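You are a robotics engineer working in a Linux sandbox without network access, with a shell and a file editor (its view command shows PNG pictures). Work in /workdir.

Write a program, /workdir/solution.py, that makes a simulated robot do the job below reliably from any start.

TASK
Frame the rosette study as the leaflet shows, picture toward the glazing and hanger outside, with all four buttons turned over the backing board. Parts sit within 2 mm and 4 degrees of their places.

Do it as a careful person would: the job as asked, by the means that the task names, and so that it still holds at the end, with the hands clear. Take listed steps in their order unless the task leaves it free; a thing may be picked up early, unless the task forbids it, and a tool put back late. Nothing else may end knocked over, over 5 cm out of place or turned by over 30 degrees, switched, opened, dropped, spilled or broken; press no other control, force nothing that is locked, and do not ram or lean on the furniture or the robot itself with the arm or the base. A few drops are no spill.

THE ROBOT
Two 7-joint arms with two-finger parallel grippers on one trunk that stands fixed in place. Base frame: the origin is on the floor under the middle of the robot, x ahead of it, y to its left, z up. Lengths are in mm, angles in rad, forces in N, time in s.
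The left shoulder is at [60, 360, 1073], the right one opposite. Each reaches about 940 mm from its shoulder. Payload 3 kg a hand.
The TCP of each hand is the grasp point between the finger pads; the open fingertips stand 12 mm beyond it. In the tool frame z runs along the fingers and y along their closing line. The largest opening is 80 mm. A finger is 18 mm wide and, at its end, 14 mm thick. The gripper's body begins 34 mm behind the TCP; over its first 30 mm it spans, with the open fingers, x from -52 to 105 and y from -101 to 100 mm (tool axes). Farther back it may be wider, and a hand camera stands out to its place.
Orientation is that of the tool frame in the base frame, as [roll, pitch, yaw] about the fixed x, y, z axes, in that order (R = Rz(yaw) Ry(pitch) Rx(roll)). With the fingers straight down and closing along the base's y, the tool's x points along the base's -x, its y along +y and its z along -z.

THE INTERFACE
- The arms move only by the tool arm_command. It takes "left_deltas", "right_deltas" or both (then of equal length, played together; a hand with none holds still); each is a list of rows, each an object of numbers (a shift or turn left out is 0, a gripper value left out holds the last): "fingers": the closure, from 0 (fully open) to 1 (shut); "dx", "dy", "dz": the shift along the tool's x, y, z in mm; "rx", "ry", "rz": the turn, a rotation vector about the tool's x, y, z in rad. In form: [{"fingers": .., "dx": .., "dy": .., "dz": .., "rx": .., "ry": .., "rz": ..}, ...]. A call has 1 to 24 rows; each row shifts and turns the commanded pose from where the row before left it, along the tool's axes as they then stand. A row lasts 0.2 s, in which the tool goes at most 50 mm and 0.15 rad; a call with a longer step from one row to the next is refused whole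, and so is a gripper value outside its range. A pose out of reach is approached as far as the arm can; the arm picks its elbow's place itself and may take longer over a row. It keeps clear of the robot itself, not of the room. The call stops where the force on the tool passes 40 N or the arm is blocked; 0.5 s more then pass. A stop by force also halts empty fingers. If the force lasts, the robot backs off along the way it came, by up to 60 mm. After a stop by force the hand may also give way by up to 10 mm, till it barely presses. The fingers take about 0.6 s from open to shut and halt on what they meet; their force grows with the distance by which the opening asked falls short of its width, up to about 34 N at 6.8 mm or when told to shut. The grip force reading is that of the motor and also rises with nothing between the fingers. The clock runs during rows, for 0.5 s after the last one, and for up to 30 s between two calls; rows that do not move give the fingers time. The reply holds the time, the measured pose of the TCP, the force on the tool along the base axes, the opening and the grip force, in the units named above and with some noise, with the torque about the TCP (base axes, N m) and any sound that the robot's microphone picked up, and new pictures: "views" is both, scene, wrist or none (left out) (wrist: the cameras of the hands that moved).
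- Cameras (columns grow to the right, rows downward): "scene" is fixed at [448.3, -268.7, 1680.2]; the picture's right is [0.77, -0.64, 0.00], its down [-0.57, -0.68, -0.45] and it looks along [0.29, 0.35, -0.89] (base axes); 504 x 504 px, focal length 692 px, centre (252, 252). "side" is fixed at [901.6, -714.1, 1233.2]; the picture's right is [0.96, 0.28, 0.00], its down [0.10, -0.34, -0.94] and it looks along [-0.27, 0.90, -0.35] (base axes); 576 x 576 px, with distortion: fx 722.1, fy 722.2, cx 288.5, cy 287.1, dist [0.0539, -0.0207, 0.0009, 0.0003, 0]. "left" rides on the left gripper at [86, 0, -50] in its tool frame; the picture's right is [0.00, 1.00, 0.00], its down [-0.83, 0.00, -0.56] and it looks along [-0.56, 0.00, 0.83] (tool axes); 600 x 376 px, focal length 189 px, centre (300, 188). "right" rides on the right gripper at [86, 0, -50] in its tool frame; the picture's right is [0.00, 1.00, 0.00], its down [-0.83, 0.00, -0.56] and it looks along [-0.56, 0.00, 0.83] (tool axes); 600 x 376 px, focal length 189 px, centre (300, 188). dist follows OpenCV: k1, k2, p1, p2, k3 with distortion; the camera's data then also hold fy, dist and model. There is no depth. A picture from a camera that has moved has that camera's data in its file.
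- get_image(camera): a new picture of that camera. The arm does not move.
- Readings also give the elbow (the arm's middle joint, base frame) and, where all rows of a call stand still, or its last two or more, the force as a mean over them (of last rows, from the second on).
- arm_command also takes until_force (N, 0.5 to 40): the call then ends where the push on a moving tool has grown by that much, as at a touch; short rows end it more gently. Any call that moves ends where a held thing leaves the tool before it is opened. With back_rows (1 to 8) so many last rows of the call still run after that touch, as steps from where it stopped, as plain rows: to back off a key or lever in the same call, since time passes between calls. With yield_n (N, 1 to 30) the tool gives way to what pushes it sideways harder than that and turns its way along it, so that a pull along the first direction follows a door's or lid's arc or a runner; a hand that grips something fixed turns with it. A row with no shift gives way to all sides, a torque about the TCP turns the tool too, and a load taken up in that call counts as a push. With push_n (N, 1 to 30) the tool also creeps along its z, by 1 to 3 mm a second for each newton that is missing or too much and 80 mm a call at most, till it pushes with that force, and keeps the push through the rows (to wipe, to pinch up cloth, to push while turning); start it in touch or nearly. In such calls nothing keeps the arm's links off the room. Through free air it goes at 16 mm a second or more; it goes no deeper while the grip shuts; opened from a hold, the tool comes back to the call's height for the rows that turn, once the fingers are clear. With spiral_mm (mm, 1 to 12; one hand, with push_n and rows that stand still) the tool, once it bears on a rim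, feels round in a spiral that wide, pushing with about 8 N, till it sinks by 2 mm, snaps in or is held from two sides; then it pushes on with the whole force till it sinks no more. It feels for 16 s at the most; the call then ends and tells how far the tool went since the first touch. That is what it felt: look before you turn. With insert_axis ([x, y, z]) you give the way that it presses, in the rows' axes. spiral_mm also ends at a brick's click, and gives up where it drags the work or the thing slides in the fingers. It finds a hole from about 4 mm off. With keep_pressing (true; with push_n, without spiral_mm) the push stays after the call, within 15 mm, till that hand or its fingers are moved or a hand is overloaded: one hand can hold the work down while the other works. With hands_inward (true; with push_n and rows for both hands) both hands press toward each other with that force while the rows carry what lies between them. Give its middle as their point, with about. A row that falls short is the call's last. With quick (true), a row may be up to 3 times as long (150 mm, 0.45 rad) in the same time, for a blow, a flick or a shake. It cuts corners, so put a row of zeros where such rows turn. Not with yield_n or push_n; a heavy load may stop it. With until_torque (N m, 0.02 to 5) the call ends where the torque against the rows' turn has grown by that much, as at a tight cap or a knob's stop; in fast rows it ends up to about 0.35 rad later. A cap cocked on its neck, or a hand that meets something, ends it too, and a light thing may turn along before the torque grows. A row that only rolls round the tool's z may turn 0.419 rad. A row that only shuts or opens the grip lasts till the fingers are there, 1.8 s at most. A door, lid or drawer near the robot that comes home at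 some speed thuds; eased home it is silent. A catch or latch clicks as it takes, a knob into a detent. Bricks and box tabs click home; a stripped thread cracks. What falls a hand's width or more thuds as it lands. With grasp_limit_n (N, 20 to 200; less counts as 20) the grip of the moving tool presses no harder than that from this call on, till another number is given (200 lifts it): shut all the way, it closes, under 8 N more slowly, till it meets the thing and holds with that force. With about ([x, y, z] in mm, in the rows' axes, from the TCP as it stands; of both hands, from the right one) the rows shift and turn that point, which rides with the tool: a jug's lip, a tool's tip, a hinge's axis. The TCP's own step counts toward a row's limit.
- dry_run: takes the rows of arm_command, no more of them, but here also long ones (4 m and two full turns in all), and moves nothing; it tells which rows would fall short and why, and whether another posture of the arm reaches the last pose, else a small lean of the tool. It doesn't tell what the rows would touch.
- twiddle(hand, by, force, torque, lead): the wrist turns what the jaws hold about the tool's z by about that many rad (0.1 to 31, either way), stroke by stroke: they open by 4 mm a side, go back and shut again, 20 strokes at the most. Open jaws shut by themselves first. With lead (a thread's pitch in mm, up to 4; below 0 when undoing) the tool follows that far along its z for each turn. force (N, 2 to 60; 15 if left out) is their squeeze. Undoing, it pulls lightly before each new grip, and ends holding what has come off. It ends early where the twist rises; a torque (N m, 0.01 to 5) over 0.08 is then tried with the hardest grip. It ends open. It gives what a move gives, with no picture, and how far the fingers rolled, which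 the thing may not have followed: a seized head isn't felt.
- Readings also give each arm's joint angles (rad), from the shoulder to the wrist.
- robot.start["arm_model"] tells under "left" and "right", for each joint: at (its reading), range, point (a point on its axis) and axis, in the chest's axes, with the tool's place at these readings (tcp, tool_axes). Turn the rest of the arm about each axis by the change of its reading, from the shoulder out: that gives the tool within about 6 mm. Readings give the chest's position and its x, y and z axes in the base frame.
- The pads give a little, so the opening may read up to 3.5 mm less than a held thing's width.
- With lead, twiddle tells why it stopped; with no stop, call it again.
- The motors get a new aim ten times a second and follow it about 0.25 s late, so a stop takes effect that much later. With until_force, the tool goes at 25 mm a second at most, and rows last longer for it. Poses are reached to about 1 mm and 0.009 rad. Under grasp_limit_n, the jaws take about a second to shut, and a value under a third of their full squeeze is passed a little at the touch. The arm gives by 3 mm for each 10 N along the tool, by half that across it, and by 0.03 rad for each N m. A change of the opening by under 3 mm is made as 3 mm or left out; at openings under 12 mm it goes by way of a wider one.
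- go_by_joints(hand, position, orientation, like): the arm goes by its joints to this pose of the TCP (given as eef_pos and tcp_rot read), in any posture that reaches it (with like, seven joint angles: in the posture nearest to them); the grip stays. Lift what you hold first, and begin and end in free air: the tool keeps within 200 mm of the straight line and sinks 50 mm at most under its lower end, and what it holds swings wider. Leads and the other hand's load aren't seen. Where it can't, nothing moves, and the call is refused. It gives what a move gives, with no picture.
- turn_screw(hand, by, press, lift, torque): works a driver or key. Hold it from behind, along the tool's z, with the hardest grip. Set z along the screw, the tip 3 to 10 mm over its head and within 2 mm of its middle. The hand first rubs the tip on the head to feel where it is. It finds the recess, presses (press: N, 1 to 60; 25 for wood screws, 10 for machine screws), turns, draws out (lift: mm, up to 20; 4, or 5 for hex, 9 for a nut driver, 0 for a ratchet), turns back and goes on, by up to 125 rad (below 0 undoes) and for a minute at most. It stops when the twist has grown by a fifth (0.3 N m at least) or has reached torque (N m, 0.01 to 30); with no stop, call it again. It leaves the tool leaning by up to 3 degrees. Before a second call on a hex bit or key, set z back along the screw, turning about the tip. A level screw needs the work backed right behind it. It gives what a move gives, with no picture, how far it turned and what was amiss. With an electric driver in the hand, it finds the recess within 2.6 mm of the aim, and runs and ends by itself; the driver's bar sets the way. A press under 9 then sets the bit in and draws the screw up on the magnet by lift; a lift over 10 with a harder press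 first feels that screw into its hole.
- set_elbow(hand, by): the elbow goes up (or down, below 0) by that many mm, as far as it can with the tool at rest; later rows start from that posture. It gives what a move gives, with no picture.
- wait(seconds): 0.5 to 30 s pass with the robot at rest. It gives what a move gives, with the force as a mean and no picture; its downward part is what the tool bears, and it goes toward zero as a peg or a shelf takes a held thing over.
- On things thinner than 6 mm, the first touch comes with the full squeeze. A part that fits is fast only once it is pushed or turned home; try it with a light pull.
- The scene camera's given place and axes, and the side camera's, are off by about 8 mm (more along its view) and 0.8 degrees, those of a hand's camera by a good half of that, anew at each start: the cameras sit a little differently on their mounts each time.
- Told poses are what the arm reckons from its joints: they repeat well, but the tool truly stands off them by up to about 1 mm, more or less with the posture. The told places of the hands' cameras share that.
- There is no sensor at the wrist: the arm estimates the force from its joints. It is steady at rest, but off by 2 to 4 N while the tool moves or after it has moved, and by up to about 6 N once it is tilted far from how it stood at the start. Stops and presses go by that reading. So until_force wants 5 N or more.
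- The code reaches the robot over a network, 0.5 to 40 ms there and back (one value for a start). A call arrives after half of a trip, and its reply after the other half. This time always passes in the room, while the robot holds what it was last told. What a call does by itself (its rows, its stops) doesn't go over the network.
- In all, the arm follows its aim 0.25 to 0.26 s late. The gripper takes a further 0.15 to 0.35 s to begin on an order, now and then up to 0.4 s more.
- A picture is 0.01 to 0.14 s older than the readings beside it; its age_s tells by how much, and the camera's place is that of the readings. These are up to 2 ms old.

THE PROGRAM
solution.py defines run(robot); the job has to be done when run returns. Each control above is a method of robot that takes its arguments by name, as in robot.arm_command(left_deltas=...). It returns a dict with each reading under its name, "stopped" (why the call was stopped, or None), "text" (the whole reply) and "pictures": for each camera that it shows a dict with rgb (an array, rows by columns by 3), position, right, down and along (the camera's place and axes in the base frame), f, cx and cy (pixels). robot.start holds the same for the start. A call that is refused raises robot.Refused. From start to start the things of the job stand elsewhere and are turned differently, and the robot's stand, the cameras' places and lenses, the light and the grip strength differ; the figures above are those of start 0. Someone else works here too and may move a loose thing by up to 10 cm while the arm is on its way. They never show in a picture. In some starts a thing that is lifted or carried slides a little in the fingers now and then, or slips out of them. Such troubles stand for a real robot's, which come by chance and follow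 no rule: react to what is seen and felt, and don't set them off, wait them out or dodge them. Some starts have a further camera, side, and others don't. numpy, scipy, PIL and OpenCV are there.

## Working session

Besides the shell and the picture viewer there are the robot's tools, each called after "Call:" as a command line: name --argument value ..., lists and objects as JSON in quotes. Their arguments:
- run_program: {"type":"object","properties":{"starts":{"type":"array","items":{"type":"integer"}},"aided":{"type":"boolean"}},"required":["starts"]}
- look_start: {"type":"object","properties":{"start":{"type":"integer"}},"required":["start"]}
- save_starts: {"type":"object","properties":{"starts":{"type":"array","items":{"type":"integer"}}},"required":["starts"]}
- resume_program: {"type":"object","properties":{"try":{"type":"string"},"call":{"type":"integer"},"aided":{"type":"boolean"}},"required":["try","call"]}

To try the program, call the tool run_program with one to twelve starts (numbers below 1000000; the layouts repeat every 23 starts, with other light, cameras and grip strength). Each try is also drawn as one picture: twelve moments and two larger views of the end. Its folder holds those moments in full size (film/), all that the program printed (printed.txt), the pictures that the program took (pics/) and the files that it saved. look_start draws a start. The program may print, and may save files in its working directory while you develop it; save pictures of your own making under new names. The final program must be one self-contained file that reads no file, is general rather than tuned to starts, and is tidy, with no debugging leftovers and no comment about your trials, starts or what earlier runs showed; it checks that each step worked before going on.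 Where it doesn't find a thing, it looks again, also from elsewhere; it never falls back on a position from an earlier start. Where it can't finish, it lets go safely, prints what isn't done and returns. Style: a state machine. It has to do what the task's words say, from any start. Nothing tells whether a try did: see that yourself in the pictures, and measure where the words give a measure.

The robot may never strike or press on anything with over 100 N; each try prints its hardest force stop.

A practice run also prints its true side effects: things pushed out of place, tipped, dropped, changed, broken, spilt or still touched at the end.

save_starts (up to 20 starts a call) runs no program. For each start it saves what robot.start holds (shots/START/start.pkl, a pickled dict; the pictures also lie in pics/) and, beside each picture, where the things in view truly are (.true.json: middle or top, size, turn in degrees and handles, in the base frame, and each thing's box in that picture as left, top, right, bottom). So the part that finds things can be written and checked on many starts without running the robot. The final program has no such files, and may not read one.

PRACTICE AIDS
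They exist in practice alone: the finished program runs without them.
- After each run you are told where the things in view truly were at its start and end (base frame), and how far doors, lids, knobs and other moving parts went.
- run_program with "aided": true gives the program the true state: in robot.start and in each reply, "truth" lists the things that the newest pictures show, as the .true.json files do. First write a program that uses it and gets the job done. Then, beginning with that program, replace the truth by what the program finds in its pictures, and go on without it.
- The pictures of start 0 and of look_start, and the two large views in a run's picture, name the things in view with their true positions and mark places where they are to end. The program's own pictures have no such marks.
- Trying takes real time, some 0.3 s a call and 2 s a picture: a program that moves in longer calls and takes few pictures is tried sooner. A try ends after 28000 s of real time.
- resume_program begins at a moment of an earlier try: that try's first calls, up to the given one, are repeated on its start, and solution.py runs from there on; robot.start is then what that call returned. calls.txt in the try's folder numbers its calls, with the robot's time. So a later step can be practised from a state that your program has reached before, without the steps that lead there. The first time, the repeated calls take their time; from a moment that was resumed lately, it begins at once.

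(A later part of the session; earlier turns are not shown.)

```bash
cd /workdir && cat src/c_vision.py
```

```text
# ------------------------------------------------------------------------------------------ vision

EDGE_FLOOR = 0.035
FOUND, GONE = 0.55, 0.4
DEPTH_STEPS = np.array([-16, -8, 0, 8, 16])


class View:
    """A picture, its camera's pose with the doubt in it, and the parts of the robot that stand in its way."""
    CHANNELS = np.array([[1 / 3, 1 / 3, 1 / 3], [1.2, -1.2, 0], [0, 0.9, -0.9]], np.float32)

    def __init__(self, camera, picture, mounting, blockers):
        self.camera, self.blockers = camera, blockers
        self.rgb = cv2.GaussianBlur(np.asarray(picture["rgb"], np.float32), (0, 0), 0.5)
        self.tones = self.rgb @ self.CHANNELS.T
        self.told = shift(*picture["position"])
        axes = np.column_stack([picture["right"], picture["down"], picture["along"]])
        self.told[:3, :3] = Rotation.from_matrix(axes).as_matrix()
        self.focal = picture["f"]
        self.centre = np.array([picture["cx"], picture["cy"]]) - 0.5
        self.mount(mounting)

    def mount(self, mounting):
        """The mounting tells how the camera truly sits; it is None where that isn't known."""
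        self.pose, self.doubt = (self.told, 1.0) if mounting is None else (self.told @ mounting, 0.02)

    def pixels(self, local):
        """The pixels of points given in the camera's axes."""
        return self.centre + self.focal * local[..., :2] / np.maximum(local[..., 2:], 1.0)

    def project(self, points):
        return self.pixels(apply(inverse(self.pose), points))

    def on_level(self, pixels, z):
        """Where the rays of pixels meet a level plane; far away for those that miss it."""
        rays = np.column_stack([(pixels - self.centre) / self.focal, np.ones(len(pixels))]) @ self.pose[:3, :3].T
        reach = (z - self.pose[2, 3]) / (rays[:, 2] + 1e-9)
        return spot(self.pose)[:2] + rays[:, :2] * np.where(reach > 0, reach, 1e6)[:, None]

    def shows(self, points, solid=NOTHING):
        pixels = self.project(points)
        inside = ((pixels > 4) & (pixels < np.array(self.rgb.shape[1::-1]) - [5, 14])).all(1)
        return inside & ~(self.blockers + solid).hides(spot(self.pose), points)

    def has_colour(self, points, colour):
        return self.is_colour(sample(self.rgb, self.project(points)), colour)

    def is_colour(self, rgb, colour):
        red, green, blue = np.moveaxis(rgb, -1, 0) + 4
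        level = np.median(self.tones[::6, ::6, 0])
        if colour == "clear":
            return red < 1.14 * green
        if colour == "blue":
            return blue > 1.12 * red
        if colour == "pale":
            return (red < 1.35 * blue) & (blue < 1.25 * red) & (green > 0.55 * level)
        if colour in ("brown", "wood"):
            return red > (1.25 if colour == "brown" else 1.6) * blue
        if colour == "brass":
            return green > 1.85 * blue
        return (green < 1.3 * level) & (green < 1.33 * blue) & (red > 1.05 * green)

    def profiles(self, pixels, along, offsets):
        """The steps of tone across edges, relative to the brightness there: (edge, offset, channel)."""
        across = along[:, ::-1] * [1, -1]
        reach = np.arange(offsets[0] - 0.5, offsets[-1] + 0.6, 0.5)
        where = (pixels[:, None, None] + reach[:, None, None] * across[:, None, None]
                 + np.arange(-2, 3)[:, None] * along[:, None, None])
        tones = sample(self.tones, where).mean(2)
        return (tones[:, 2:] - tones[:, :-2]) / (tones[..., :1].mean(1, keepdims=True) + 15), across

    def edge_pixels(self):
        """All edge pixels and their directions."""
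        tones = cv2.GaussianBlur(self.tones, (0, 0), 0.7)
        level = cv2.blur(tones[..., 0], (7, 7))[..., None] + 15
        gx, gy = (cv2.Sobel(tones, cv2.CV_32F, *order) / 8 / level for order in ((1, 0), (0, 1)))
        xx, yy, xy = (cv2.blur((a * b).sum(2), (3, 3)) for a, b in ((gx, gx), (gy, gy), (gx, gy)))
        angle = 0.5 * np.arctan2(2 * xy, xx - yy)
        strength = 1000 * np.sqrt((gx ** 2 + gy ** 2).sum(2))
        ridges = cv2.Canny((strength * np.cos(angle)).astype(np.int16), (strength * np.sin(angle)).astype(np.int16),
                           20, 40, L2gradient=True)
        rows, columns = np.nonzero(ridges)
        angle = angle[rows, columns]
        return np.column_stack([columns, rows]).astype(float), np.column_stack([-np.sin(angle), np.cos(angle)])


def sample(image, pixels):
    count = pixels.size // 2
    block = np.resize(np.clip(pixels, -10, 5000).astype(np.float32), (count // 256 + 1, 256, 2))
    values = cv2.remap(image, block, None, cv2.INTER_CUBIC, borderMode=cv2.BORDER_REPLICATE)
    return values.reshape(-1, 3)[:count].reshape(pixels.shape[:-1] + (3,))


class Trace:
    """Points along those edges of one model that one view shows."""

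    def __init__(self, view, pose, lines, shaded, hidden_by, spacing=5.0):
        counts = np.maximum(length(lines[:, 1] - lines[:, 0]) // spacing, 2).astype(int) - 1
        line = np.repeat(np.arange(len(lines)), counts)
        share = ((np.cumsum(counts)[line] - np.arange(len(line))) / (counts[line] + 1))[:, None]
        points = lines[line, 0] * (1 - share) + lines[line, 1] * share
        shown = view.shows(apply(pose, points), hidden_by)
        self.view, self.points, self.line = view, points[shown], line[shown]
        self.directions = unit(lines[:, 1] - lines[:, 0])[self.line]
        self.shaded = shaded[self.line]

    def steps(self, local, offsets):
        """The points' pixels for a pose in the camera's axes, the steps of tone there, and the normals."""
        pixels = self.view.pixels(apply(local, self.points))
        along = unit(self.view.pixels(apply(local, self.points + self.directions)) - pixels)
        return (pixels, *self.view.profiles(pixels, along, offsets))

    def match(self, local, reach):
        """Find the likeliest edge within reach pixels of each point."""
        offsets = np.arange(-reach - 0.5, reach + 0.6, 0.5)
        pixels, steps, self.across = self.steps(local, offsets)
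        strength = np.where(self.shaded[:, None] & (steps[..., 0] > 0), 0, length(steps))
        before, peak, after = strength[:, :-2], strength[:, 1:-1], strength[:, 2:]
        merit = np.sqrt(np.minimum(peak, 0.25)) * np.exp(-(offsets[1:-1] / reach) ** 2)
        merit *= (peak >= before) & (peak > after) & (peak > EDGE_FLOOR)
        best = np.arange(len(pixels)), merit.argmax(1)
        bend = np.minimum(before[best] - 2 * peak[best] + after[best], -1e-6)
        self.miss = offsets[1:-1][best[1]] + np.clip(0.25 * (before[best] - after[best]) / bend, -0.3, 0.3)
        self.found = pixels + self.miss[:, None] * self.across
        pixels_per_mm = self.view.focal / apply(local, self.points)[:, 2]
        self.weight = np.minimum(peak[best] / 0.1, 1) * (merit[best] > 0) * 2 / (1 + pixels_per_mm ** 2)

    def misses(self, local):
        return ((self.view.pixels(apply(local, self.points)) - self.found) * self.across).sum(1)

    def hits(self, local, tolerance):
        """From 0 to 1 for each point, how near it lies to an edge."""
        self.match(local, np.ceil(tolerance))
        return (self.weight > 0) * np.maximum(0, 1 - (self.miss / tolerance) ** 2)


def fit(traces, local_poses, spread, reaches):
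    """The parameters, zero give or take spread, for which local_poses lays each trace on its picture's edges."""
    spread = np.asarray(spread, float)
    scaled = np.zeros(len(spread))

    def misses(values):
        return np.concatenate([trace.misses(pose) for trace, pose in zip(traces, local_poses(values * spread))])

    for reach in reaches:
        for trace, pose in zip(traces, local_poses(scaled * spread)):
            trace.match(pose, reach)
        miss = misses(scaled)
        slopes = np.column_stack([(misses(scaled + step) - miss) / 0.01 for step in 0.01 * np.eye(len(spread))])
        change = np.zeros(len(spread))
        for _ in range(5):
            weight = np.concatenate([trace.weight for trace in traces])
            weight = weight / (1 + ((miss + slopes @ change) / (0.25 * reach)) ** 2)
            change = -np.linalg.solve((slopes.T * weight) @ slopes + np.eye(len(spread)),
                                      (slopes.T * weight) @ miss + scaled)
        scaled += change
    return scaled * spread


def trace_thing(thing, view, pose, others):
    lines, shaded = thing.edges(apply(inverse(pose), spot(view.pose)))
    return Trace(view, pose, lines, shaded, thing.solid().at(pose) + others)


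def trace_sheet(sheet, view, pose, others):
    lines = sheet.edges(apply(inverse(pose), spot(view.pose)))
    return Trace(view, pose, lines, np.zeros(len(lines), bool), others, spacing=3)


def agreement(thing, view, pose, others, tolerance=1.8, unseen=0.0):
    """From 0 to 1, how well the picture's edges and colours bear out the thing; unseen counts for hidden parts."""
    trace = trace_thing(thing, view, pose, others)
    hits = trace.hits(inverse(view.pose) @ pose, tolerance)
    lengthwise = abs(trace.directions[:, 0]) > 0.7
    edges = [(hits[part].sum() + 4 * unseen) / (part.sum() + 4) for part in (lengthwise, ~lengthwise)]
    hidden_by = thing.solid().at(pose) + others
    shares = []
    for colour, points in thing.patches():
        points = apply(pose, points)
        right = view.has_colour(points[view.shows(points, hidden_by)], colour)
        shares.append((right.sum() + 1 + unseen) / (len(right) + 2))
    return np.sqrt(np.prod(edges)) * min(1.0, 0.15 + np.mean(shares))


def refine(thing, view, pose, others, stages=((8, 5), (3, 2, 1.5))):
    """Fit a thing that stands near the pose; gives the agreement and the pose in which it appears."""
    spread = (20, 20, *view.doubt * np.array([4, 0.3, 0.3]), 10)
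    for reaches in stages:
        local = inverse(view.pose) @ pose
        pose = pose @ nudge(fit([trace_thing(thing, view, pose, others)], lambda p: [local @ nudge(p)], spread, reaches))
    return agreement(thing, view, pose, others), pose


def polish(thing, view, pose, others):
    """Fit again from all around the pose, in case one edge has been taken for its neighbour."""
    return best_of(refine(thing, view, pose @ shift(*step), others, [(3, 2, 1.5, 1.5)])
                   for step in grid((0, -3, 3), (0, -3, 3), [0]))


def best_of(results):
    return max(results, key=lambda result: result[0])


def poses_by_edges(thing, view, around, radius, cell):
    """Poses at which many of the thing's landmarks lie on edges that run the same way."""
    pixels, along = view.edge_pixels()
    lines = thing.landmarks()
    levels = {}
    for z in set(lines[:, 0, 2]):
        places = view.on_level(pixels, thing.height + z)
        levels[z] = places - around[:2], unit(view.on_level(pixels + 0.2 * along, thing.height + z) - places)
    inner = int(radius / cell)
    outer = inner + int(abs(lines[..., :2]).max() / cell) + 2
    peaks = []
    for yaw in range(0, thing.symmetry, 3):
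        axes = turn(z=yaw)[:2, :2]
        marks, votes = {}, 0
        for start, end in lines:
            axis, z = int(abs(end[1] - start[1]) > 1), start[2]
            if (axis, z) not in marks:
                places, ways = levels[z]
                cells = np.rint(places[abs(ways @ axes[:, 1 - axis]) < 0.2] @ axes / cell)
                cells = cells[(abs(cells) <= outer).all(1)].astype(int) + outer
                mark = np.zeros((2 * outer + 1,) * 2, np.float32)
                mark[cells[:, 1], cells[:, 0]] = 1
                marks[axis, z] = (cv2.dilate(mark, np.ones((3, 3))) + cv2.dilate(mark, np.ones((3, 1) if axis else (1, 3))))
            span = int(length(end - start) / cell) | 1
            sums = cv2.boxFilter(marks[axis, z], -1, (1, span) if axis else (span, 1), normalize=False)
            x, y = np.rint((start + end)[:2] / 2 / cell).astype(int) + outer
            votes = votes + sums[y - inner:y + inner + 1, x - inner:x + inner + 1]
        for _ in range(4):
            _, top, _, (x, y) = cv2.minMaxLoc(votes)
            peaks.append((top, yaw, around[:2] + axes @ [x - inner, y - inner] * cell))
            cv2.circle(votes, (x, y), 5, 0, -1)
    return distinct_poses(thing, peaks)


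def poses_by_colour(thing, view, around, radius, cell):
    """Poses at which many of the thing's patches have their colours."""
    inner = int(radius / cell)
    outer = inner + int(max(length(points[:, :2]).max() for _, points in thing.patches()) / cell) + 1
    steps = np.arange(-outer, outer + 1) * cell
    marks, peaks = {}, []
    for colour, points in thing.patches():
        for z in set(points[:, 2].round()):
            level = grid(around[0] + steps, around[1] + steps, [thing.height + z])
            marks[colour, z] = (view.shows(level) * (view.has_colour(level, colour) - 0.7)).reshape(len(steps), -1)
    for yaw in range(0, thing.symmetry, 4):
        votes = 0
        for colour, points in thing.patches():
            cells = np.rint(apply(turn(z=yaw), points)[:, :2] / cell).astype(int) + outer
            for (x, y), z in zip(cells, points[:, 2].round()):
                votes = votes + marks[colour, z][x - inner:x + inner + 1, y - inner:y + inner + 1]
        _, top, _, (y, x) = cv2.minMaxLoc(votes)
        peaks.append((top, yaw, around[:2] + np.array([x - inner, y - inner]) * cell))
    return distinct_poses(thing, peaks)[:4]


def distinct_poses(thing, peaks, count=24):
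    """The best of (votes, yaw, place), without near twins."""
    kept = []
    for _, yaw, place in sorted(peaks, key=lambda peak: -peak[0]):
        if len(kept) < count and all(length(place - p) > 18 or 8 < abs(yaw - y) < thing.symmetry - 8 for y, p in kept):
            kept.append((yaw, place))
    return [shift(*place, thing.height) @ turn(z=yaw) for yaw, place in kept]


def search(thing, view, around, radius, others):
    """Look for a thing anywhere within the radius; gives the agreement and the pose."""
    poses = [shift(*nearer * unit(spot(view.pose) - spot(pose))) @ pose
             for pose in thing.likely_poses(view, around, radius) for nearer in set(np.rint(view.doubt * DEPTH_STEPS))]
    poses.sort(key=lambda pose: -agreement(thing, view, pose, others, tolerance=4))
    return best_of(refine(thing, view, pose, others) for pose in poses[:6])


def find_sheet(sheet, view, guesses, others):
    """Fit a sheet whose foot is as high as in one of the guesses; gives how well its edges show, and its pose."""
    def share(pose, tolerance):
        hits = trace_sheet(sheet, view, pose, others).hits(inverse(view.pose) @ pose, tolerance)
        return hits.sum() / (len(hits) + 10)

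    def fitted(pose):
        foot = shift(*apply(pose, [0, -SHEET_Y, 0])) @ turn(z=heading(pose[:, 0]))
        local, rest = inverse(view.pose) @ foot, inverse(foot) @ pose
        change = fit([trace_sheet(sheet, view, pose, others)], lambda p: [local @ nudge(p) @ rest],
                     (2, 2, 0.2, 3, 0.1, 1.5), (6, 4, 3, 2, 1.5))
        pose = foot @ nudge(change) @ rest
        return share(pose, 1.2), pose

    _, rough = best_of(map(fitted, sorted(guesses, key=lambda pose: -share(pose, 6))[:12]))
    return best_of(fitted(rough @ shift(*step)) for step in grid((0, -2.5, 2.5), [0], [0]))


class SheetRating:
    """Rates many poses of a sheet at once by how near its outline runs to edges and how plain its margin is."""
    WAYS = 12
    OUTLINE = np.vstack([np.linspace(*side, 7, endpoint=False) for side in rectangle(SHEET_X, SHEET_Y, 0)])

    def __init__(self, sheet, view):
        pixels, along = view.edge_pixels()
        ways, distances = self.way_of(along), []
        for way in range(self.WAYS):
            blank = np.ones(view.rgb.shape[:2], np.uint8)
            blank[tuple(pixels[abs(wrap(ways - way, self.WAYS)) <= 1].astype(int).T[::-1])] = 0
            distances.append(cv2.distanceTransform(blank, cv2.DIST_L2, 3))
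        self.view, self.distances = view, np.array(distances)
        self.plain = view.is_colour(view.rgb, sheet.colour) * np.minimum(0.3 + self.distances.min(0) / 6, 1)

    def way_of(self, along):
        return np.rint(np.arctan2(along[..., 1], along[..., 0]) / np.pi * self.WAYS).astype(int) % self.WAYS

    def __call__(self, poses, tolerance):
        local = inverse(self.view.pose) @ poses
        points = np.vstack([self.OUTLINE, self.OUTLINE * [0.89, 0.84, 1]])
        outline, margin = np.split(self.view.pixels(points @ local[:, :3, :3].mT + local[:, None, :3, 3]), 2, 1)
        along = np.roll(outline, -1, 1) - outline
        pixels = np.rint([outline + along / 2, margin]).astype(int)
        kept = np.clip(pixels, 0, np.subtract(self.plain.shape[::-1], 1))
        (x, u), (y, v), (seen, margin_seen) = kept[..., 0], kept[..., 1], (kept == pixels).all(-1)
        near = seen / (1 + (self.distances[self.way_of(along), y, x] / tolerance) ** 2)
        return (near.mean(1) + 0.1) * ((margin_seen * self.plain[v, u]).mean(1) + 0.1)


def tumbled(sixes):
    """Poses from rows of a shift and a rotation vector."""
    poses = np.tile(np.eye(4), (len(sixes), 1, 1))
    poses[:, :3, 3], poses[:, :3, :3] = sixes[:, :3], Rotation.from_rotvec(sixes[:, 3:], degrees=True).as_matrix()
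    return poses


def fallen_poses(sheet, views, last):
    """Likely poses of a sheet that has fallen from its last one: the best of a random search, bred for a while."""
    ratings, random = [SheetRating(sheet, view) for view in views], np.random.default_rng(0)

    def rated(poses, tolerance):
        return np.prod([rating(poses, tolerance) for rating in ratings], 0)

    def scatter(count, *halves):
        return tumbled(random.triangular(-1, 0, 1, (count, 6)) * halves)

    poses = (shift(*spot(last)) @ turn(z=heading(last[:, 0])) @ scatter(30000, 150, 170, 0, 0, 25, 80)
             @ scatter(30000, 0, 0, 0, 130, 0, 0))
    poses[:, 2, 3] = TABLE_Z + random.uniform(0, RACK_BLOCK_TOP, 30000) + abs(poses[:, 2, :2]) @ [SHEET_X, SHEET_Y]
    scores = rated(poses, 8)
    for count, stride in ((400, 24), (300, 18), (200, 14), (150, 10), (100, 8), (80, 6), (60, 5), (50, 3)):
        steps = scatter(80, *[stride] * 3, *[stride * 0.7] * 3)
        steps[0] = np.eye(4)
        brood = poses[np.argsort(-scores)[:count], None] @ steps
        scores = rated(brood.reshape(-1, 4, 4), 1.5 + stride / 5).reshape(count, -1)
        poses, scores = brood[range(count), scores.argmax(1)], scores.max(1)
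    return poses[np.argsort(-scores)[:20]]


def fit_sheet(sheet, views, pose, others):
    """Fit a sheet freely to several views; gives how well its edges and colour show, and its pose."""
    for reaches in ((5, 3), (2, 1.5)):
        traces = [trace_sheet(sheet, view, pose, others) for view in views]
        locals_ = [inverse(view.pose) @ pose for view in views]
        pose = pose @ nudge(fit(traces, lambda p: [local @ nudge(p) for local in locals_], [4] * 6, reaches))
    hits = np.concatenate([trace.hits(inverse(trace.view.pose) @ pose, 1.8) for trace in traces])
    spots = apply(pose, sheet.margin_spots())
    right = np.concatenate([view.has_colour(spots[view.shows(spots, others)], sheet.colour) for view in views])
    return hits.sum() / (len(hits) + 30) * min(1, 0.2 + right.sum() / (len(right) + 1)), pose


def camera_mounting(frame, views, poses, others):
    """How a hand's camera truly sits, and the frame's pose, from views that each gave a pose for the frame."""
    spread = np.array([5, 5, 8, 0.6, 0.6, 0.6, 10, 10, 3])
    corners = frame.solid().corners()[:32]

    def place(p):
        return frame.levelled(poses[0]) @ shift(*p[6:8]) @ turn(z=p[8])

    def local_poses(p):
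        return [inverse(view.told @ nudge(p)) @ place(p) for view in views]

    def misses(p):
        pixels = [view.pixels(apply(local, corners)) - view.project(apply(pose, corners))
                  for view, local, pose in zip(views, local_poses(p), poses)]
        return np.concatenate([np.ravel(pixels), p / spread])

    rough = least_squares(misses, np.zeros(9), loss="soft_l1").x
    for view in views:
        view.mount(nudge(rough))
    traces = [trace_thing(frame, view, place(rough), others) for view in views]
    fine = rough + fit(traces, lambda p: local_poses(rough + p), spread, (3, 2, 1.5, 1.5))
    for view in views:
        view.mount(nudge(fine))
    return nudge(fine), place(fine)
```

```bash
cd /workdir && cat src/d_arm.py src/e_scene.py
```

```text
# -------------------------------------------------------------------------------------------- arms

DOWN = turn(y=180)
FULL_OPENING, PRESS_OPENING, PICK_OPENING, HANDLE_PLAY = 80.0, 60.0, 20.0, 14.0
FINGERTIP, UPPER_ARM, FOREARM = 12.4, 327.0, 393.0
ELBOW_UP = [0.0, -0.8, 0.0, 2.5, 0.0, 1.4, -0.8]
HAND = Boxes.of((-24, 24, -101, 101, -60, -34), (-34, 34, -103, 103, -110, -60), (-52, 0, -22, 22, -100, -36),
                (0, 100, -20, 20, -100, -42), (100, 118, -20, 20, -90, -52),
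                (-75, 75, -75, 75, -165, -110), (-55, 55, -55, 55, -300, -165))
PALM = Boxes.of((-20, 20, -101, 101, -60, -36))
FAST, STEADY, GENTLE, CREEP = 200.0, 70.0, 30.0, 10.0
ROW_TIME, ROW_TURN, MOST_ROWS = 0.2, 8.0, 24
TOUCH_FORCE = 6.0
CLEARANCE = 20.0


class Trouble(Exception):
    """A step didn't work."""


def fingers(opening):
    spans = []
    for side in (-1, 1):
        face = side * opening / 2
        spans += [(-9, 9, face, face + side * 14, -8, 12), (-10, 10, face + side * 3, face + side * 20, -20, -8),
                  (-10, 10, face + side * 3, face + side * 27, -36, -20)]
    return Boxes.of(*spans)


def row(before, after):
    step = inverse(before) @ after
    return dict(zip(("dx", "dy", "dz", "rx", "ry", "rz"), [*spot(step).tolist(), *np.radians(turn_of(step)).tolist()]))


def straight(start, end, stride):
    """Poses along the straight way, at most one row apart."""
    way, swing = spot(end) - spot(start), turn_of(inverse(start) @ end)
    count = int(max(length(way) / stride, length(swing) / ROW_TURN) - 1e-6) + 1
    return [shift(*way * share) @ start @ turn(*swing * share) for share in np.arange(1, count + 1) / count]


class Arm:
    """One arm, with the pose that it was last told (aim) and the true mounting of its camera."""

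    def __init__(self, robot, side):
        self.robot, self.side, self.reply = robot, side, robot.start
        self.shoulder = np.add(robot.start["chest position"], robot.start["arm_model"][side]["point"][0])
        self.outward = np.sign(self.shoulder[1])
        self.parking = shift(*self.shoulder + [290, 170 * self.outward, 70]) @ turn(z=-50 * self.outward) @ DOWN
        self.aim = self.pose
        self.mounting = None
        self.load = NOTHING

    @property
    def pose(self):
        pose = shift(*self.reply[f"{self.side}_eef_pos"])
        pose[:3, :3] = Rotation.from_euler("xyz", self.reply[f"{self.side}_tcp_rot"]).as_matrix()
        return pose

    @property
    def opening(self):
        return self.reply[f"{self.side}_opening"]

    def blockers(self, camera):
        if camera == self.side:
            return (fingers(self.opening).grown(1.5) + PALM).at(self.pose)
        elbow, wrist = np.array(self.reply[f"{self.side}_elbow"]), apply(self.pose, [0, 0, -210])
        return ((fingers(self.opening) + HAND).at(self.pose)
                + Boxes.beam(self.shoulder, elbow, 75) + Boxes.beam(elbow, wrist, 75))

    def easy_yaw(self, place):
        """The hand's yaw over this place with the wrist in the middle of its range."""
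        return heading(place - self.shoulder) - 45 * self.outward

    def posture(self, pose):
        """A pose as place, lean about x and y, and the yaw by which the wrist gets there."""
        lean = unit(np.cross([0, 0, -1], pose[:3, 2])) * np.degrees(np.arccos(np.clip(-pose[2, 2], -1, 1)))
        middle = self.easy_yaw(spot(pose))
        return np.array([*spot(pose), *lean[:2], middle + wrap(heading(-(turn(*-lean) @ pose)[:, 0]) - middle)])

    def strain(self, pose):
        """0 for an easy pose, and 1 where the arm is nearly stretched or folded, or the wrist nearly at its end."""
        flange = apply(pose, [0, 0, -207]) - self.shoulder
        along = flange @ pose[:3, 2]
        across = length(flange - along * pose[:3, 2]) - 88
        stretch = np.hypot(along, across)
        at_wrist = np.arccos(min(1.0, (stretch ** 2 + FOREARM ** 2 - UPPER_ARM ** 2) / (2 * stretch * FOREARM)))
        bend = np.degrees(np.arctan2(across, along) - at_wrist)
        twist = abs(self.posture(pose)[5] - self.easy_yaw(spot(pose)))
        return max(0.0, (stretch - 605) / 100, (290 - stretch) / 90, (38 - bend) / 42, (twist - 100) / 52)

    def reaches(self, poses):
        poses = [poses[i] for i in np.unique(np.linspace(0, len(poses) - 1, MOST_ROWS).round().astype(int))]
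        rows = [row(before, after) for before, after in zip([self.aim] + poses, poses)]
        return "every row is in reach" in self.robot.dry_run(**{f"{self.side}_deltas": rows})["text"]

    def play(self, rows, **options):
        """Gives why the rows ended early, or None."""
        for first in range(0, len(rows), MOST_ROWS):
            self.reply = self.robot.arm_command(**{f"{self.side}_deltas": rows[first:first + MOST_ROWS]}, **options)
            if self.reply["stopped"] or "out of reach" in self.reply["text"]:
                self.aim = self.pose
                return self.reply["stopped"] or "out of reach"
        return None

    def follow(self, poses, speed=STEADY):
        way = [self.aim]
        for pose in poses:
            way += straight(way[-1], pose, speed * ROW_TIME)
        self.aim = way[-1]
        why = self.play([row(before, after) for before, after in zip(way, way[1:])] + [{}])
        if why or apart(self.aim, self.pose) > 10:
            self.aim = self.pose
            raise Trouble(f"the {self.side} hand fell short: {why}")

    def trim(self):
        """Make up for what friction has left the tool short of its aim."""
        for _ in range(2):
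            if apart(self.aim, self.pose) > 0.7:
                self.play([row(self.pose, self.aim), {}])

    def touch(self, goal):
        """Creep toward the goal until the tool meets something; gives how far it stays short."""
        start = self.aim
        way = [start] + straight(start, goal, CREEP * ROW_TIME)
        stopped = self.play([row(before, after) for before, after in zip(way, way[1:])], until_force=TOUCH_FORCE)
        back = unit(spot(start) - spot(goal))
        short = (spot(self.pose) - spot(goal)) @ back
        self.aim = shift(*back * short) @ goal if stopped else goal
        return short

    def set_opening(self, *openings):
        self.play([{"fingers": 1 - opening / FULL_OPENING} for opening in openings])

    def holds(self, width):
        return max(0.5, width - 3.5) < self.opening < width + 2

    def grasp(self, width, what):
        self.set_opening(0)
        if not self.holds(width):
            raise Trouble(f"the fingers shut to {self.opening} mm, which isn't the {what}")

    def withdraw(self):
        """Let go of anything but a load, and back away from the table."""
        if self.load is NOTHING and self.opening < PICK_OPENING:
            self.set_opening(self.opening + HANDLE_PLAY)
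        if self.pose[2, 3] < TABLE_Z + 190:
            self.follow([self.pose @ shift(z=-60)])

    def rise(self):
        """Go up over all things on the table, and in toward the shoulder if the arm is stretched."""
        out = (spot(self.aim) - self.shoulder)[:2]
        back = unit(out) * (np.clip(length(out), 380, 600) - length(out))
        up = max(0.0, self.parking[2, 3] - self.aim[2, 3])
        self.follow([shift(*back / 4, up / 2) @ self.aim, shift(*back, up) @ self.aim], FAST)

    def is_wound_up(self):
        return abs(self.reply[f"{self.side}_joint angles"][2]) > 1.8

    def unwind(self):
        """Go to the parking place by the joints, into the posture with the elbow up."""
        with suppress(Trouble):
            self.rise()
        if self.pose[2, 3] < self.parking[2, 3] - 130:
            raise Trouble(f"the {self.side} hand can't rise")
        angles = Rotation.from_matrix(self.parking[:3, :3]).as_euler("xyz")
        self.reply = self.robot.go_by_joints(hand=self.side, position=spot(self.parking).tolist(),
                                             orientation=angles.tolist(), like=ELBOW_UP)
        self.aim = self.pose if self.reply["stopped"] else self.parking

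    def routes(self, goal):
        """Ways to the goal, the shorter first: straight, or raised and drawn in toward the shoulder."""
        start, end = self.posture(self.aim), self.posture(goal)
        corners = [[start, end]]
        for lift, back in sorted(itertools.product((0, 40, 90, 150, 230), (0, 70, 160)), key=sum):
            vias = np.array([start, end])
            vias[:, :2] += back * unit(self.shoulder[:2] - vias[:, :2])
            vias[:, 2] = max(vias[:, 2].max(), vias[:, 2].min() + lift)
            corners.append([start, *vias, end])
        for points in corners:
            postures = []
                count = int(max(length((b - a)[:3]) / (FAST * ROW_TIME), length((b - a)[3:]) / (0.95 * ROW_TURN))) + 1
                postures += list(np.linspace(a, b, count + 1)[1:])
            yield [shift(*p[:3]) @ turn(p[3], p[4]) @ turn(z=p[5]) @ DOWN for p in postures]

    def free_route(self, goal, obstacles):
        body = HAND + fingers(self.opening) + self.load
        margin = min(body.at(end).gap(obstacles, CLEARANCE) for end in (self.aim, goal)) - 2
        strain = max(self.strain(self.aim), self.strain(goal), 0.9) + 0.1
        for route in self.routes(goal):
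            if all(body.at(pose).gap(obstacles, CLEARANCE) > margin and self.strain(pose) < strain for pose in route):
                if self.reaches(route):
                    return route
        return None

    def travel(self, goal, obstacles):
        """Go through free air, by way of a better posture if need be."""
        route = None if self.is_wound_up() else self.free_route(goal, obstacles)
        if not route:
            self.unwind()
            route = self.free_route(goal, obstacles)
        if not route:
            raise Trouble(f"the {self.side} hand has no free way")
        self.follow(route, FAST)


# ------------------------------------------------------------------------------------------- scene

SEARCH_RADIUS = 130.0


class TableMap:
    """Where pictures have shown the bare table top, and where the floor or something lying on it."""
    CELL, ORIGIN, SHAPE = 10, np.array([100, -900]), (100, 160)

    def __init__(self):
        self.points = grid(*map(range, self.SHAPE), [0]) * self.CELL + [*self.ORIGIN, TABLE_Z]
        self.evidence = np.zeros(self.SHAPE)

    def add(self, view, solid):
        votes = view.shows(self.points, solid.grown(12)) * (view.has_colour(self.points, "wood") - 0.6)
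        self.evidence += votes.reshape(self.SHAPE)

    def bare(self, points):
        cells = np.clip(np.rint((points[:, :2] - self.ORIGIN) / self.CELL).astype(int), 0, np.subtract(self.SHAPE, 1))
        return self.evidence[tuple(cells.T)] >= 0


class Scene:
    """What is known of the things on the table."""

    def __init__(self):
        self.frame, self.rack, self.leaflet = self.things = Frame(), Rack(), Leaflet()
        self.fallen, self.table = Fallen(), TableMap()

    def solid(self, without=None):
        return sum((thing.placed() for thing in (*self.things, self.fallen) if thing is not without), NOTHING)

    def resting_height(self, start, end):
        """The height at which a line between these points finds something under both its halves."""
        points = np.linspace(start, end, 16)
        under = self.solid(self.fallen).grown(-2)
        for height in np.arange(max(start[2], end[2]), TABLE_Z, -3):
            points[:, 2] = height
            if under.hides(start + [0, 0, 1e5], points).reshape(2, -1).any(1).all():
                return height
        return TABLE_Z

    def sighting(self, thing, view, hidden_by=NOTHING):
        """The agreement and the apparent pose of a thing that may have been moved since it was last seen."""
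        others = self.solid(thing) + hidden_by
        score, pose = polish(thing, view, thing.pose, others)
        if score < 0.85:
            _, rough = search(thing, view, spot(thing.pose), SEARCH_RADIUS, others)
            moved_score, moved_pose = polish(thing, view, thing.unflipped(rough), others)
            if moved_score > score + 0.02:
                return moved_score, moved_pose
        return score, pose

    def locate(self, thing, view, hidden_by=NOTHING):
        """Measure the thing; gives how far it is from where it was thought to be."""
        score, pose = self.sighting(thing, view, hidden_by)
        if score < FOUND:
            raise Trouble(f"the {thing.name} isn't in sight")
        moved, thing.pose = apart(thing.pose, pose), thing.levelled(pose)
        return moved

    def is_gone(self, thing, view):
        """Whether the view shows the thing's place without the thing."""
        _, pose = refine(thing, view, thing.pose, self.solid(thing))
        return agreement(thing, view, pose, self.solid(thing), unseen=1.0) < GONE

    def survey(self, thing, views, around, radius):
        """Search all views for the thing and take the pose on which they agree best; tells whether there is one."""
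        found = [search(thing, view, around, radius, self.solid(thing)) for view in views]

        def support(result):
            return result[0] / 10 + sum(score for score, pose in found
                                        if apart(thing.unflipped(pose, result[1]), result[1]) < 50)

        sure = [result for result in found if result[0] > FOUND]
        if sure:
            thing.pose = thing.levelled(thing.unflipped(max(sure, key=support)[1]))
        return bool(sure)
```

```bash
cd /workdir && cat src/f_plans.py
```

```text
# ------------------------------------------------------------------------------------------- plans

GRIP_ASIDE, GRIP_DEPTH = 42.0, 8.0
STAND_LEAN, OPEN_LEAN, FOOT_GAP = 20.0, 42.5, 1.2
SPLAY = OPEN_LEAN - STAND_LEAN
BITES = ((30, 20), (25, 12), (20, 7), (10, 3), (3, -0.5))
LEAST_GAP = 6.0


def sheet_grips(asides):
    """Poses of the tool on a sheet's top edge, that far aside, with the camera toward the sheet's middle."""
    return [shift(side * aside, SHEET_Y - GRIP_DEPTH) @ turn(x=90) @ turn(z=90 - 90 * side) @ turn(y=tilt)
            for aside in asides for tilt in (0, -15, 15, -30) for side in (1, -1)]


def tip_reach(direction):
    """How far the fingertips stand out from the TCP in a direction given in the tool's axes."""
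    return FINGERTIP * abs(direction[2]) + 8 * abs(direction[0])


def lean_of(pose):
    """How far a sheet leans from the upright toward its z."""
    return np.degrees(np.arctan2(-pose[2, 2], pose[2, 1]))


def tipped(sheet, pose, lean):
    """The pose of a sheet that is tipped about its foot to that lean."""
    foot = shift(0, -SHEET_Y, sheet.thickness / 2)
    return pose @ foot @ turn(x=lean - lean_of(pose)) @ inverse(foot)


def propping(sheet, pose, grip, splay, overlap):
    """The open hand's pose when the sheet's top edge leans on a finger, at that angle and that far over its tip."""
    edge = pose @ shift(0, SHEET_Y, sheet.thickness / 2) @ turn(x=-splay)
    return edge @ shift(0, tip_reach(grip[1]) - overlap - grip[1, 3], -FULL_OPENING / 2) @ grip


def effort(arm, poses, opening, target, scene):
    """How awkward it is to work on the target in these poses; infinite where it can't be done."""
    strain = max(arm.strain(pose) for pose in poses)
    if strain >= 1:
        return np.inf
    others, own, body = scene.solid(target), target.placed() + TABLE, HAND + fingers(opening)
    gap = min(body.at(pose).gap(others, 30) for pose in poses)
    if min(gap - 3, *(HAND.at(pose).gap(own, 30) for pose in poses)) < LEAST_GAP:
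        return np.inf
    return strain ** 2 + (1 - gap / 30) ** 2 * 2


@dataclass
class SheetPlan:
    """The arm takes the sheet with the grip, and hinges it on the frame's long side at 0 or 180 degrees.

    A sheet that is upturned, by 180 degrees, has its foot taken for its top.
    """
    arm: Arm
    sheet: Sheet
    grip: np.ndarray
    hinge: int
    upturned: int = 0

    def way_round(self):
        return (self.hinge + self.upturned) % 360

    def cost(self, scene):
        if STUDY in scene.frame.sheets and self.way_round() != scene.frame.way_round:
            return np.inf
        cost = abs(self.grip[1, 0])
        if self.sheet in scene.rack.sheets:
            pick = scene.rack.pose @ self.sheet.racked() @ self.grip
            cost += effort(self.arm, [pick], PICK_OPENING, scene.rack, scene)
        if cost < np.inf:
            frame = scene.frame
            poses = [self.standing(frame) @ self.grip, *self.lowering(frame, 3), *self.pressings(frame)]
            cost += effort(self.arm, poses, FULL_OPENING, frame, scene)
        return cost

    def wall(self, frame):
        """Axes at the foot of the rebate's wall; the sheet is to lie toward -y."""
        below = sum(sheet.thickness for sheet in SHEETS[:SHEETS.index(self.sheet)])
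        return frame.pose @ turn(z=self.hinge) @ shift(0, REBATE_Y, below - REBATE_DEPTH)

    def standing(self, frame, lean=STAND_LEAN, gap=FOOT_GAP):
        """The sheet's pose when it stands at the wall."""
        thickness = self.sheet.thickness
        foot = shift(y=-gap - thickness * np.cos(np.radians(lean)))
        return self.wall(frame) @ foot @ turn(x=90 + lean) @ shift(0, SHEET_Y, -thickness / 2)

    def leanings(self, frame):
        """Poses in which the sheet may lean on the open finger: down in the rebate, or with an end on the rim."""
        wall = self.wall(frame)
        roll = np.degrees((frame.depth() - 0.4) / (2 * SHEET_X))
        feet = [np.eye(4), shift(y=-2.5), shift(0, 3, frame.depth())]
        feet += [shift(side * (x - SHEET_X)) @ turn(y=-side * roll) @ shift(side * SHEET_X)
                 for side in (-1, 1) for x in range(3, 24, 3)]
        return [wall @ foot @ inverse(wall) @ self.standing(frame, OPEN_LEAN + more, gap=0.5)
                for foot in feet for more in (-1.5, 1.5)]

    def lying(self, frame):
        return self.standing(frame, 90, REBATE_Y - SHEET_Y)

    def lowering(self, frame, count):
        """The open hand's poses as one finger lets the sheet's top edge down, till its tip is just over the rim."""
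        depth = frame.pose[2, 3] - self.wall(frame)[2, 3]
        flat = np.degrees(np.arccos((depth + 11.4) / (2 * SHEET_Y)))
        return [propping(self.sheet, self.standing(frame, lean, gap), self.grip, lean - tilt, overlap)
                for lean, tilt, gap, overlap in np.linspace((45, STAND_LEAN, 0.5, 11), (flat, 10, -0.5, 7), count)]

    def pressings(self, frame):
        """The hand's poses when both fingertips touch the lying sheet, at one end and at the other."""
        wall, height = self.wall(frame), self.sheet.thickness + tip_reach(self.grip[1])
        return [wall @ shift(side * np.sign(self.grip[0, 3]) * GRIP_ASIDE, -REBATE_Y, height) @ turn(x=90) @ shift(*-spot(self.grip))
                @ self.grip for side in (1, -1)]


@dataclass
class RaisePlan:
    """One finger tips the fallen sheet up till it can be gripped for the plan that follows.

    The bite is the finger's tilt and its overlap with the sheet's edge at the start.
    """
    arm: Arm
    then: SheetPlan
    bite: tuple

    def cost(self, scene):
        start, *rest = self.raising(scene, 4)
        strain = max(map(self.arm.strain, (start @ shift(z=-50), *rest)))
        around, body = scene.solid(scene.fallen) + TABLE, HAND.grown(LEAST_GAP) + fingers(FULL_OPENING)
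        if strain >= 1 or any(body.at(pose).gap(around, 1) < -1 for pose in (start, *rest)):
            return np.inf
        if body.at(start).gap(scene.fallen.placed(), 1) < 0:
            return np.inf
        with scene.fallen.supposed_at(None):
            later = min(self.then.cost(scene), 4)
        behind = apply(self.lid(scene.fallen.pose), grid((-SHEET_X, 0, SHEET_X), [-SHEET_Y - 10], [0]))
        return (strain ** 2 + BITES.index(self.bite) ** 2 / 8 + abs(abs(self.then.grip[0, 3]) - 30) / 40
                + lean_of(self.lid(scene.fallen.pose)) / 60 + 3 * np.mean(~scene.table.bare(behind))
                + later)

    def flip(self, pose):
        return turn(y=0 if pose[2, 2] < 0 else 180)

    def lid(self, pose):
        """The sheet's pose with y toward the edge to be raised and z downward."""
        return pose @ turn(z=self.then.upturned) @ self.flip(pose)

    def lids(self, scene, count):
        """The sheet's poses on its way up, while its foot sinks to what is under it."""
        sheet, lid = self.then.sheet, self.lid(scene.fallen.pose)
        foot = apply(lid, grid((-SHEET_X, SHEET_X, self.grip(scene)[0, 3]), [-SHEET_Y], [0]))
        sag = max(0.0, foot[2, 2] - scene.resting_height(*foot[:2]))
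        leans = np.linspace(lean_of(lid), min(OPEN_LEAN, lean_of(lid) - 8), count)
        return [shift(z=-sag * min(1, share)) @ tipped(sheet, lid, lean)
                for share, lean in zip(np.linspace(0, 2, count), leans)]

    def grip(self, scene):
        return self.flip(scene.fallen.pose) @ self.then.grip

    def raising(self, scene, count):
        """The open hand's poses, from just beside the sheet's edge till the sheet leans on the finger."""
        lids, (tilt, overlap) = self.lids(scene, count), self.bite
        stages = np.linspace((max(SPLAY, lean_of(lids[0]) - tilt), overlap), (SPLAY, 16), count)
        poses = [propping(self.then.sheet, lid, self.grip(scene), *stage) for lid, stage in zip(lids, stages)]
        return [poses[0] @ shift(y=4 * np.sign(poses[0][:, 1] @ lids[0][:, 1]))] + poses


@dataclass
class ButtonPlan:
    arm: Arm
    index: int
    side: int

    def cost(self, scene):
        return effort(self.arm, self.sweep(scene.frame, 5), HANDLE_PLAY, scene.frame, scene)

    def sweep(self, frame, count):
        angles = np.linspace(frame.turned[self.index], BUTTON_TURN + 0.7, count)
        return [frame.pose @ frame.pinch(self.index, self.side, angle) for angle in angles]


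@dataclass
class DragPlan:
    """The arm holds the thing by the handle and slides it to the goal."""
    arm: Arm
    thing: Thing
    handle: np.ndarray
    goal: np.ndarray = field(repr=False)

    def cost(self, scene):
        opening = self.thing.handle_width + HANDLE_PLAY
        way = unit(apply(inverse(self.thing.pose), spot(self.goal)))
        cost = abs(np.cross(way, spot(self.handle))[2]) / 100
        for pose in (self.thing.pose, self.goal):
            with self.thing.supposed_at(pose):
                cost += effort(self.arm, [pose @ self.handle], opening, self.thing, scene)
        return cost


class Planner:
    """Finds the easiest way to do the next step."""

    def __init__(self, scene, arms):
        self.scene, self.arms = scene, arms
        self.working = self.held = None
        self.failures = Counter()

    def cost(self, plan):
        return plan.cost(self.scene) + 0.4 * (plan.arm is not self.working) + 0.3 * self.failures[repr(plan)] ** 2

    def best(self, plans):
        cost, plan = min(((self.cost(plan), plan) for plan in plans), key=lambda pair: pair[0], default=(np.inf, None))
        return plan if cost < np.inf else None

    def sheet_plan(self, sheet, way_round):
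        if self.held and self.held.sheet is sheet:
            return self.best([replace(self.held, hinge=(way_round + self.held.upturned) % 360)])
        return self.best(SheetPlan(arm, sheet, grip, way_round)
                         for arm in self.arms for grip in sheet_grips([GRIP_ASIDE]))

    def sheet_plans(self):
        """Plans for as many of the next sheets as can be done, all the same way round."""
        def rank(plans):
            return -len(plans), sum(self.cost(plan) + 0.2 * (plan.way_round() != frame.way_round) for plan in plans)

        frame = self.scene.frame
        choices = ((self.sheet_plan(sheet, way) for sheet in SHEETS[len(frame.sheets):]) for way in (0, 180))
        return min((list(itertools.takewhile(bool, plans)) for plans in choices), key=rank)

    def raise_plan(self):
        choices = itertools.product(self.arms, sheet_grips((28, GRIP_ASIDE, 56)), (0, 180), (0, 180), BITES)
        return self.best(RaisePlan(arm, SheetPlan(arm, self.scene.fallen.sheet, grip, hinge, upturned), bite)
                         for arm, grip, hinge, upturned, bite in choices)

    def button_plans(self):
        """Plans for those of the open buttons that can be reached."""
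        plans = (self.best(ButtonPlan(arm, index, side) for arm in self.arms for side in (0, 180))
                 for index in self.scene.frame.open_buttons())
        return sorted(filter(None, plans), key=self.cost)

    def drag_plan(self, thing, goal):
        others = self.scene.solid(thing)
        least = min(thing.placed().gap(others, 15), 15) - 3
        if any(thing.solid().at(pose).gap(others, 15) < least for pose in straight(thing.pose, goal, 25)):
            return None
        return self.best(DragPlan(arm, thing, handle, goal)
                         for arm in self.arms if arm.load is NOTHING for handle in thing.handles())

    def free_places(self, thing):
        """Poses on the bare table to which the thing could be slid, the nearest first, each with its distance."""
        footprint = grid(*(np.linspace(-half, half, 9) for half in thing.half_size), [0])
        middle = (abs(footprint[:, :2]) < 0.6 * np.array(thing.half_size)).all(1)
        for distance, direction in itertools.product(range(20, 161, 20), range(0, 360, 15)):
            pose = shift(*turn(z=direction)[:3, 0] * distance) @ thing.pose
            bare = self.scene.table.bare(apply(pose, footprint))
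            if bare[middle].all():
                yield distance + 200 * np.mean(~bare), pose

    def first_plan(self, plans_of, wanted, things):
        """The first of plans_of or, with none, a slide of one of the things that frees most of those wanted."""
        if plans := plans_of():
            return plans[0]
        places = [(far, thing, pose) for thing in things for far, pose in self.free_places(thing)]
        chosen, lowest = None, np.inf
        for far, thing, pose in sorted(places, key=lambda place: place[0]):
            if far > lowest:
                break
            with thing.supposed_at(pose):
                plans = plans_of()
                total = far + 300 * (wanted - len(plans)) + 60 * max(map(self.cost, plans), default=np.inf)
            if total < lowest and (drag := self.drag_plan(thing, pose)):
                chosen, lowest = drag, total
        return chosen
```

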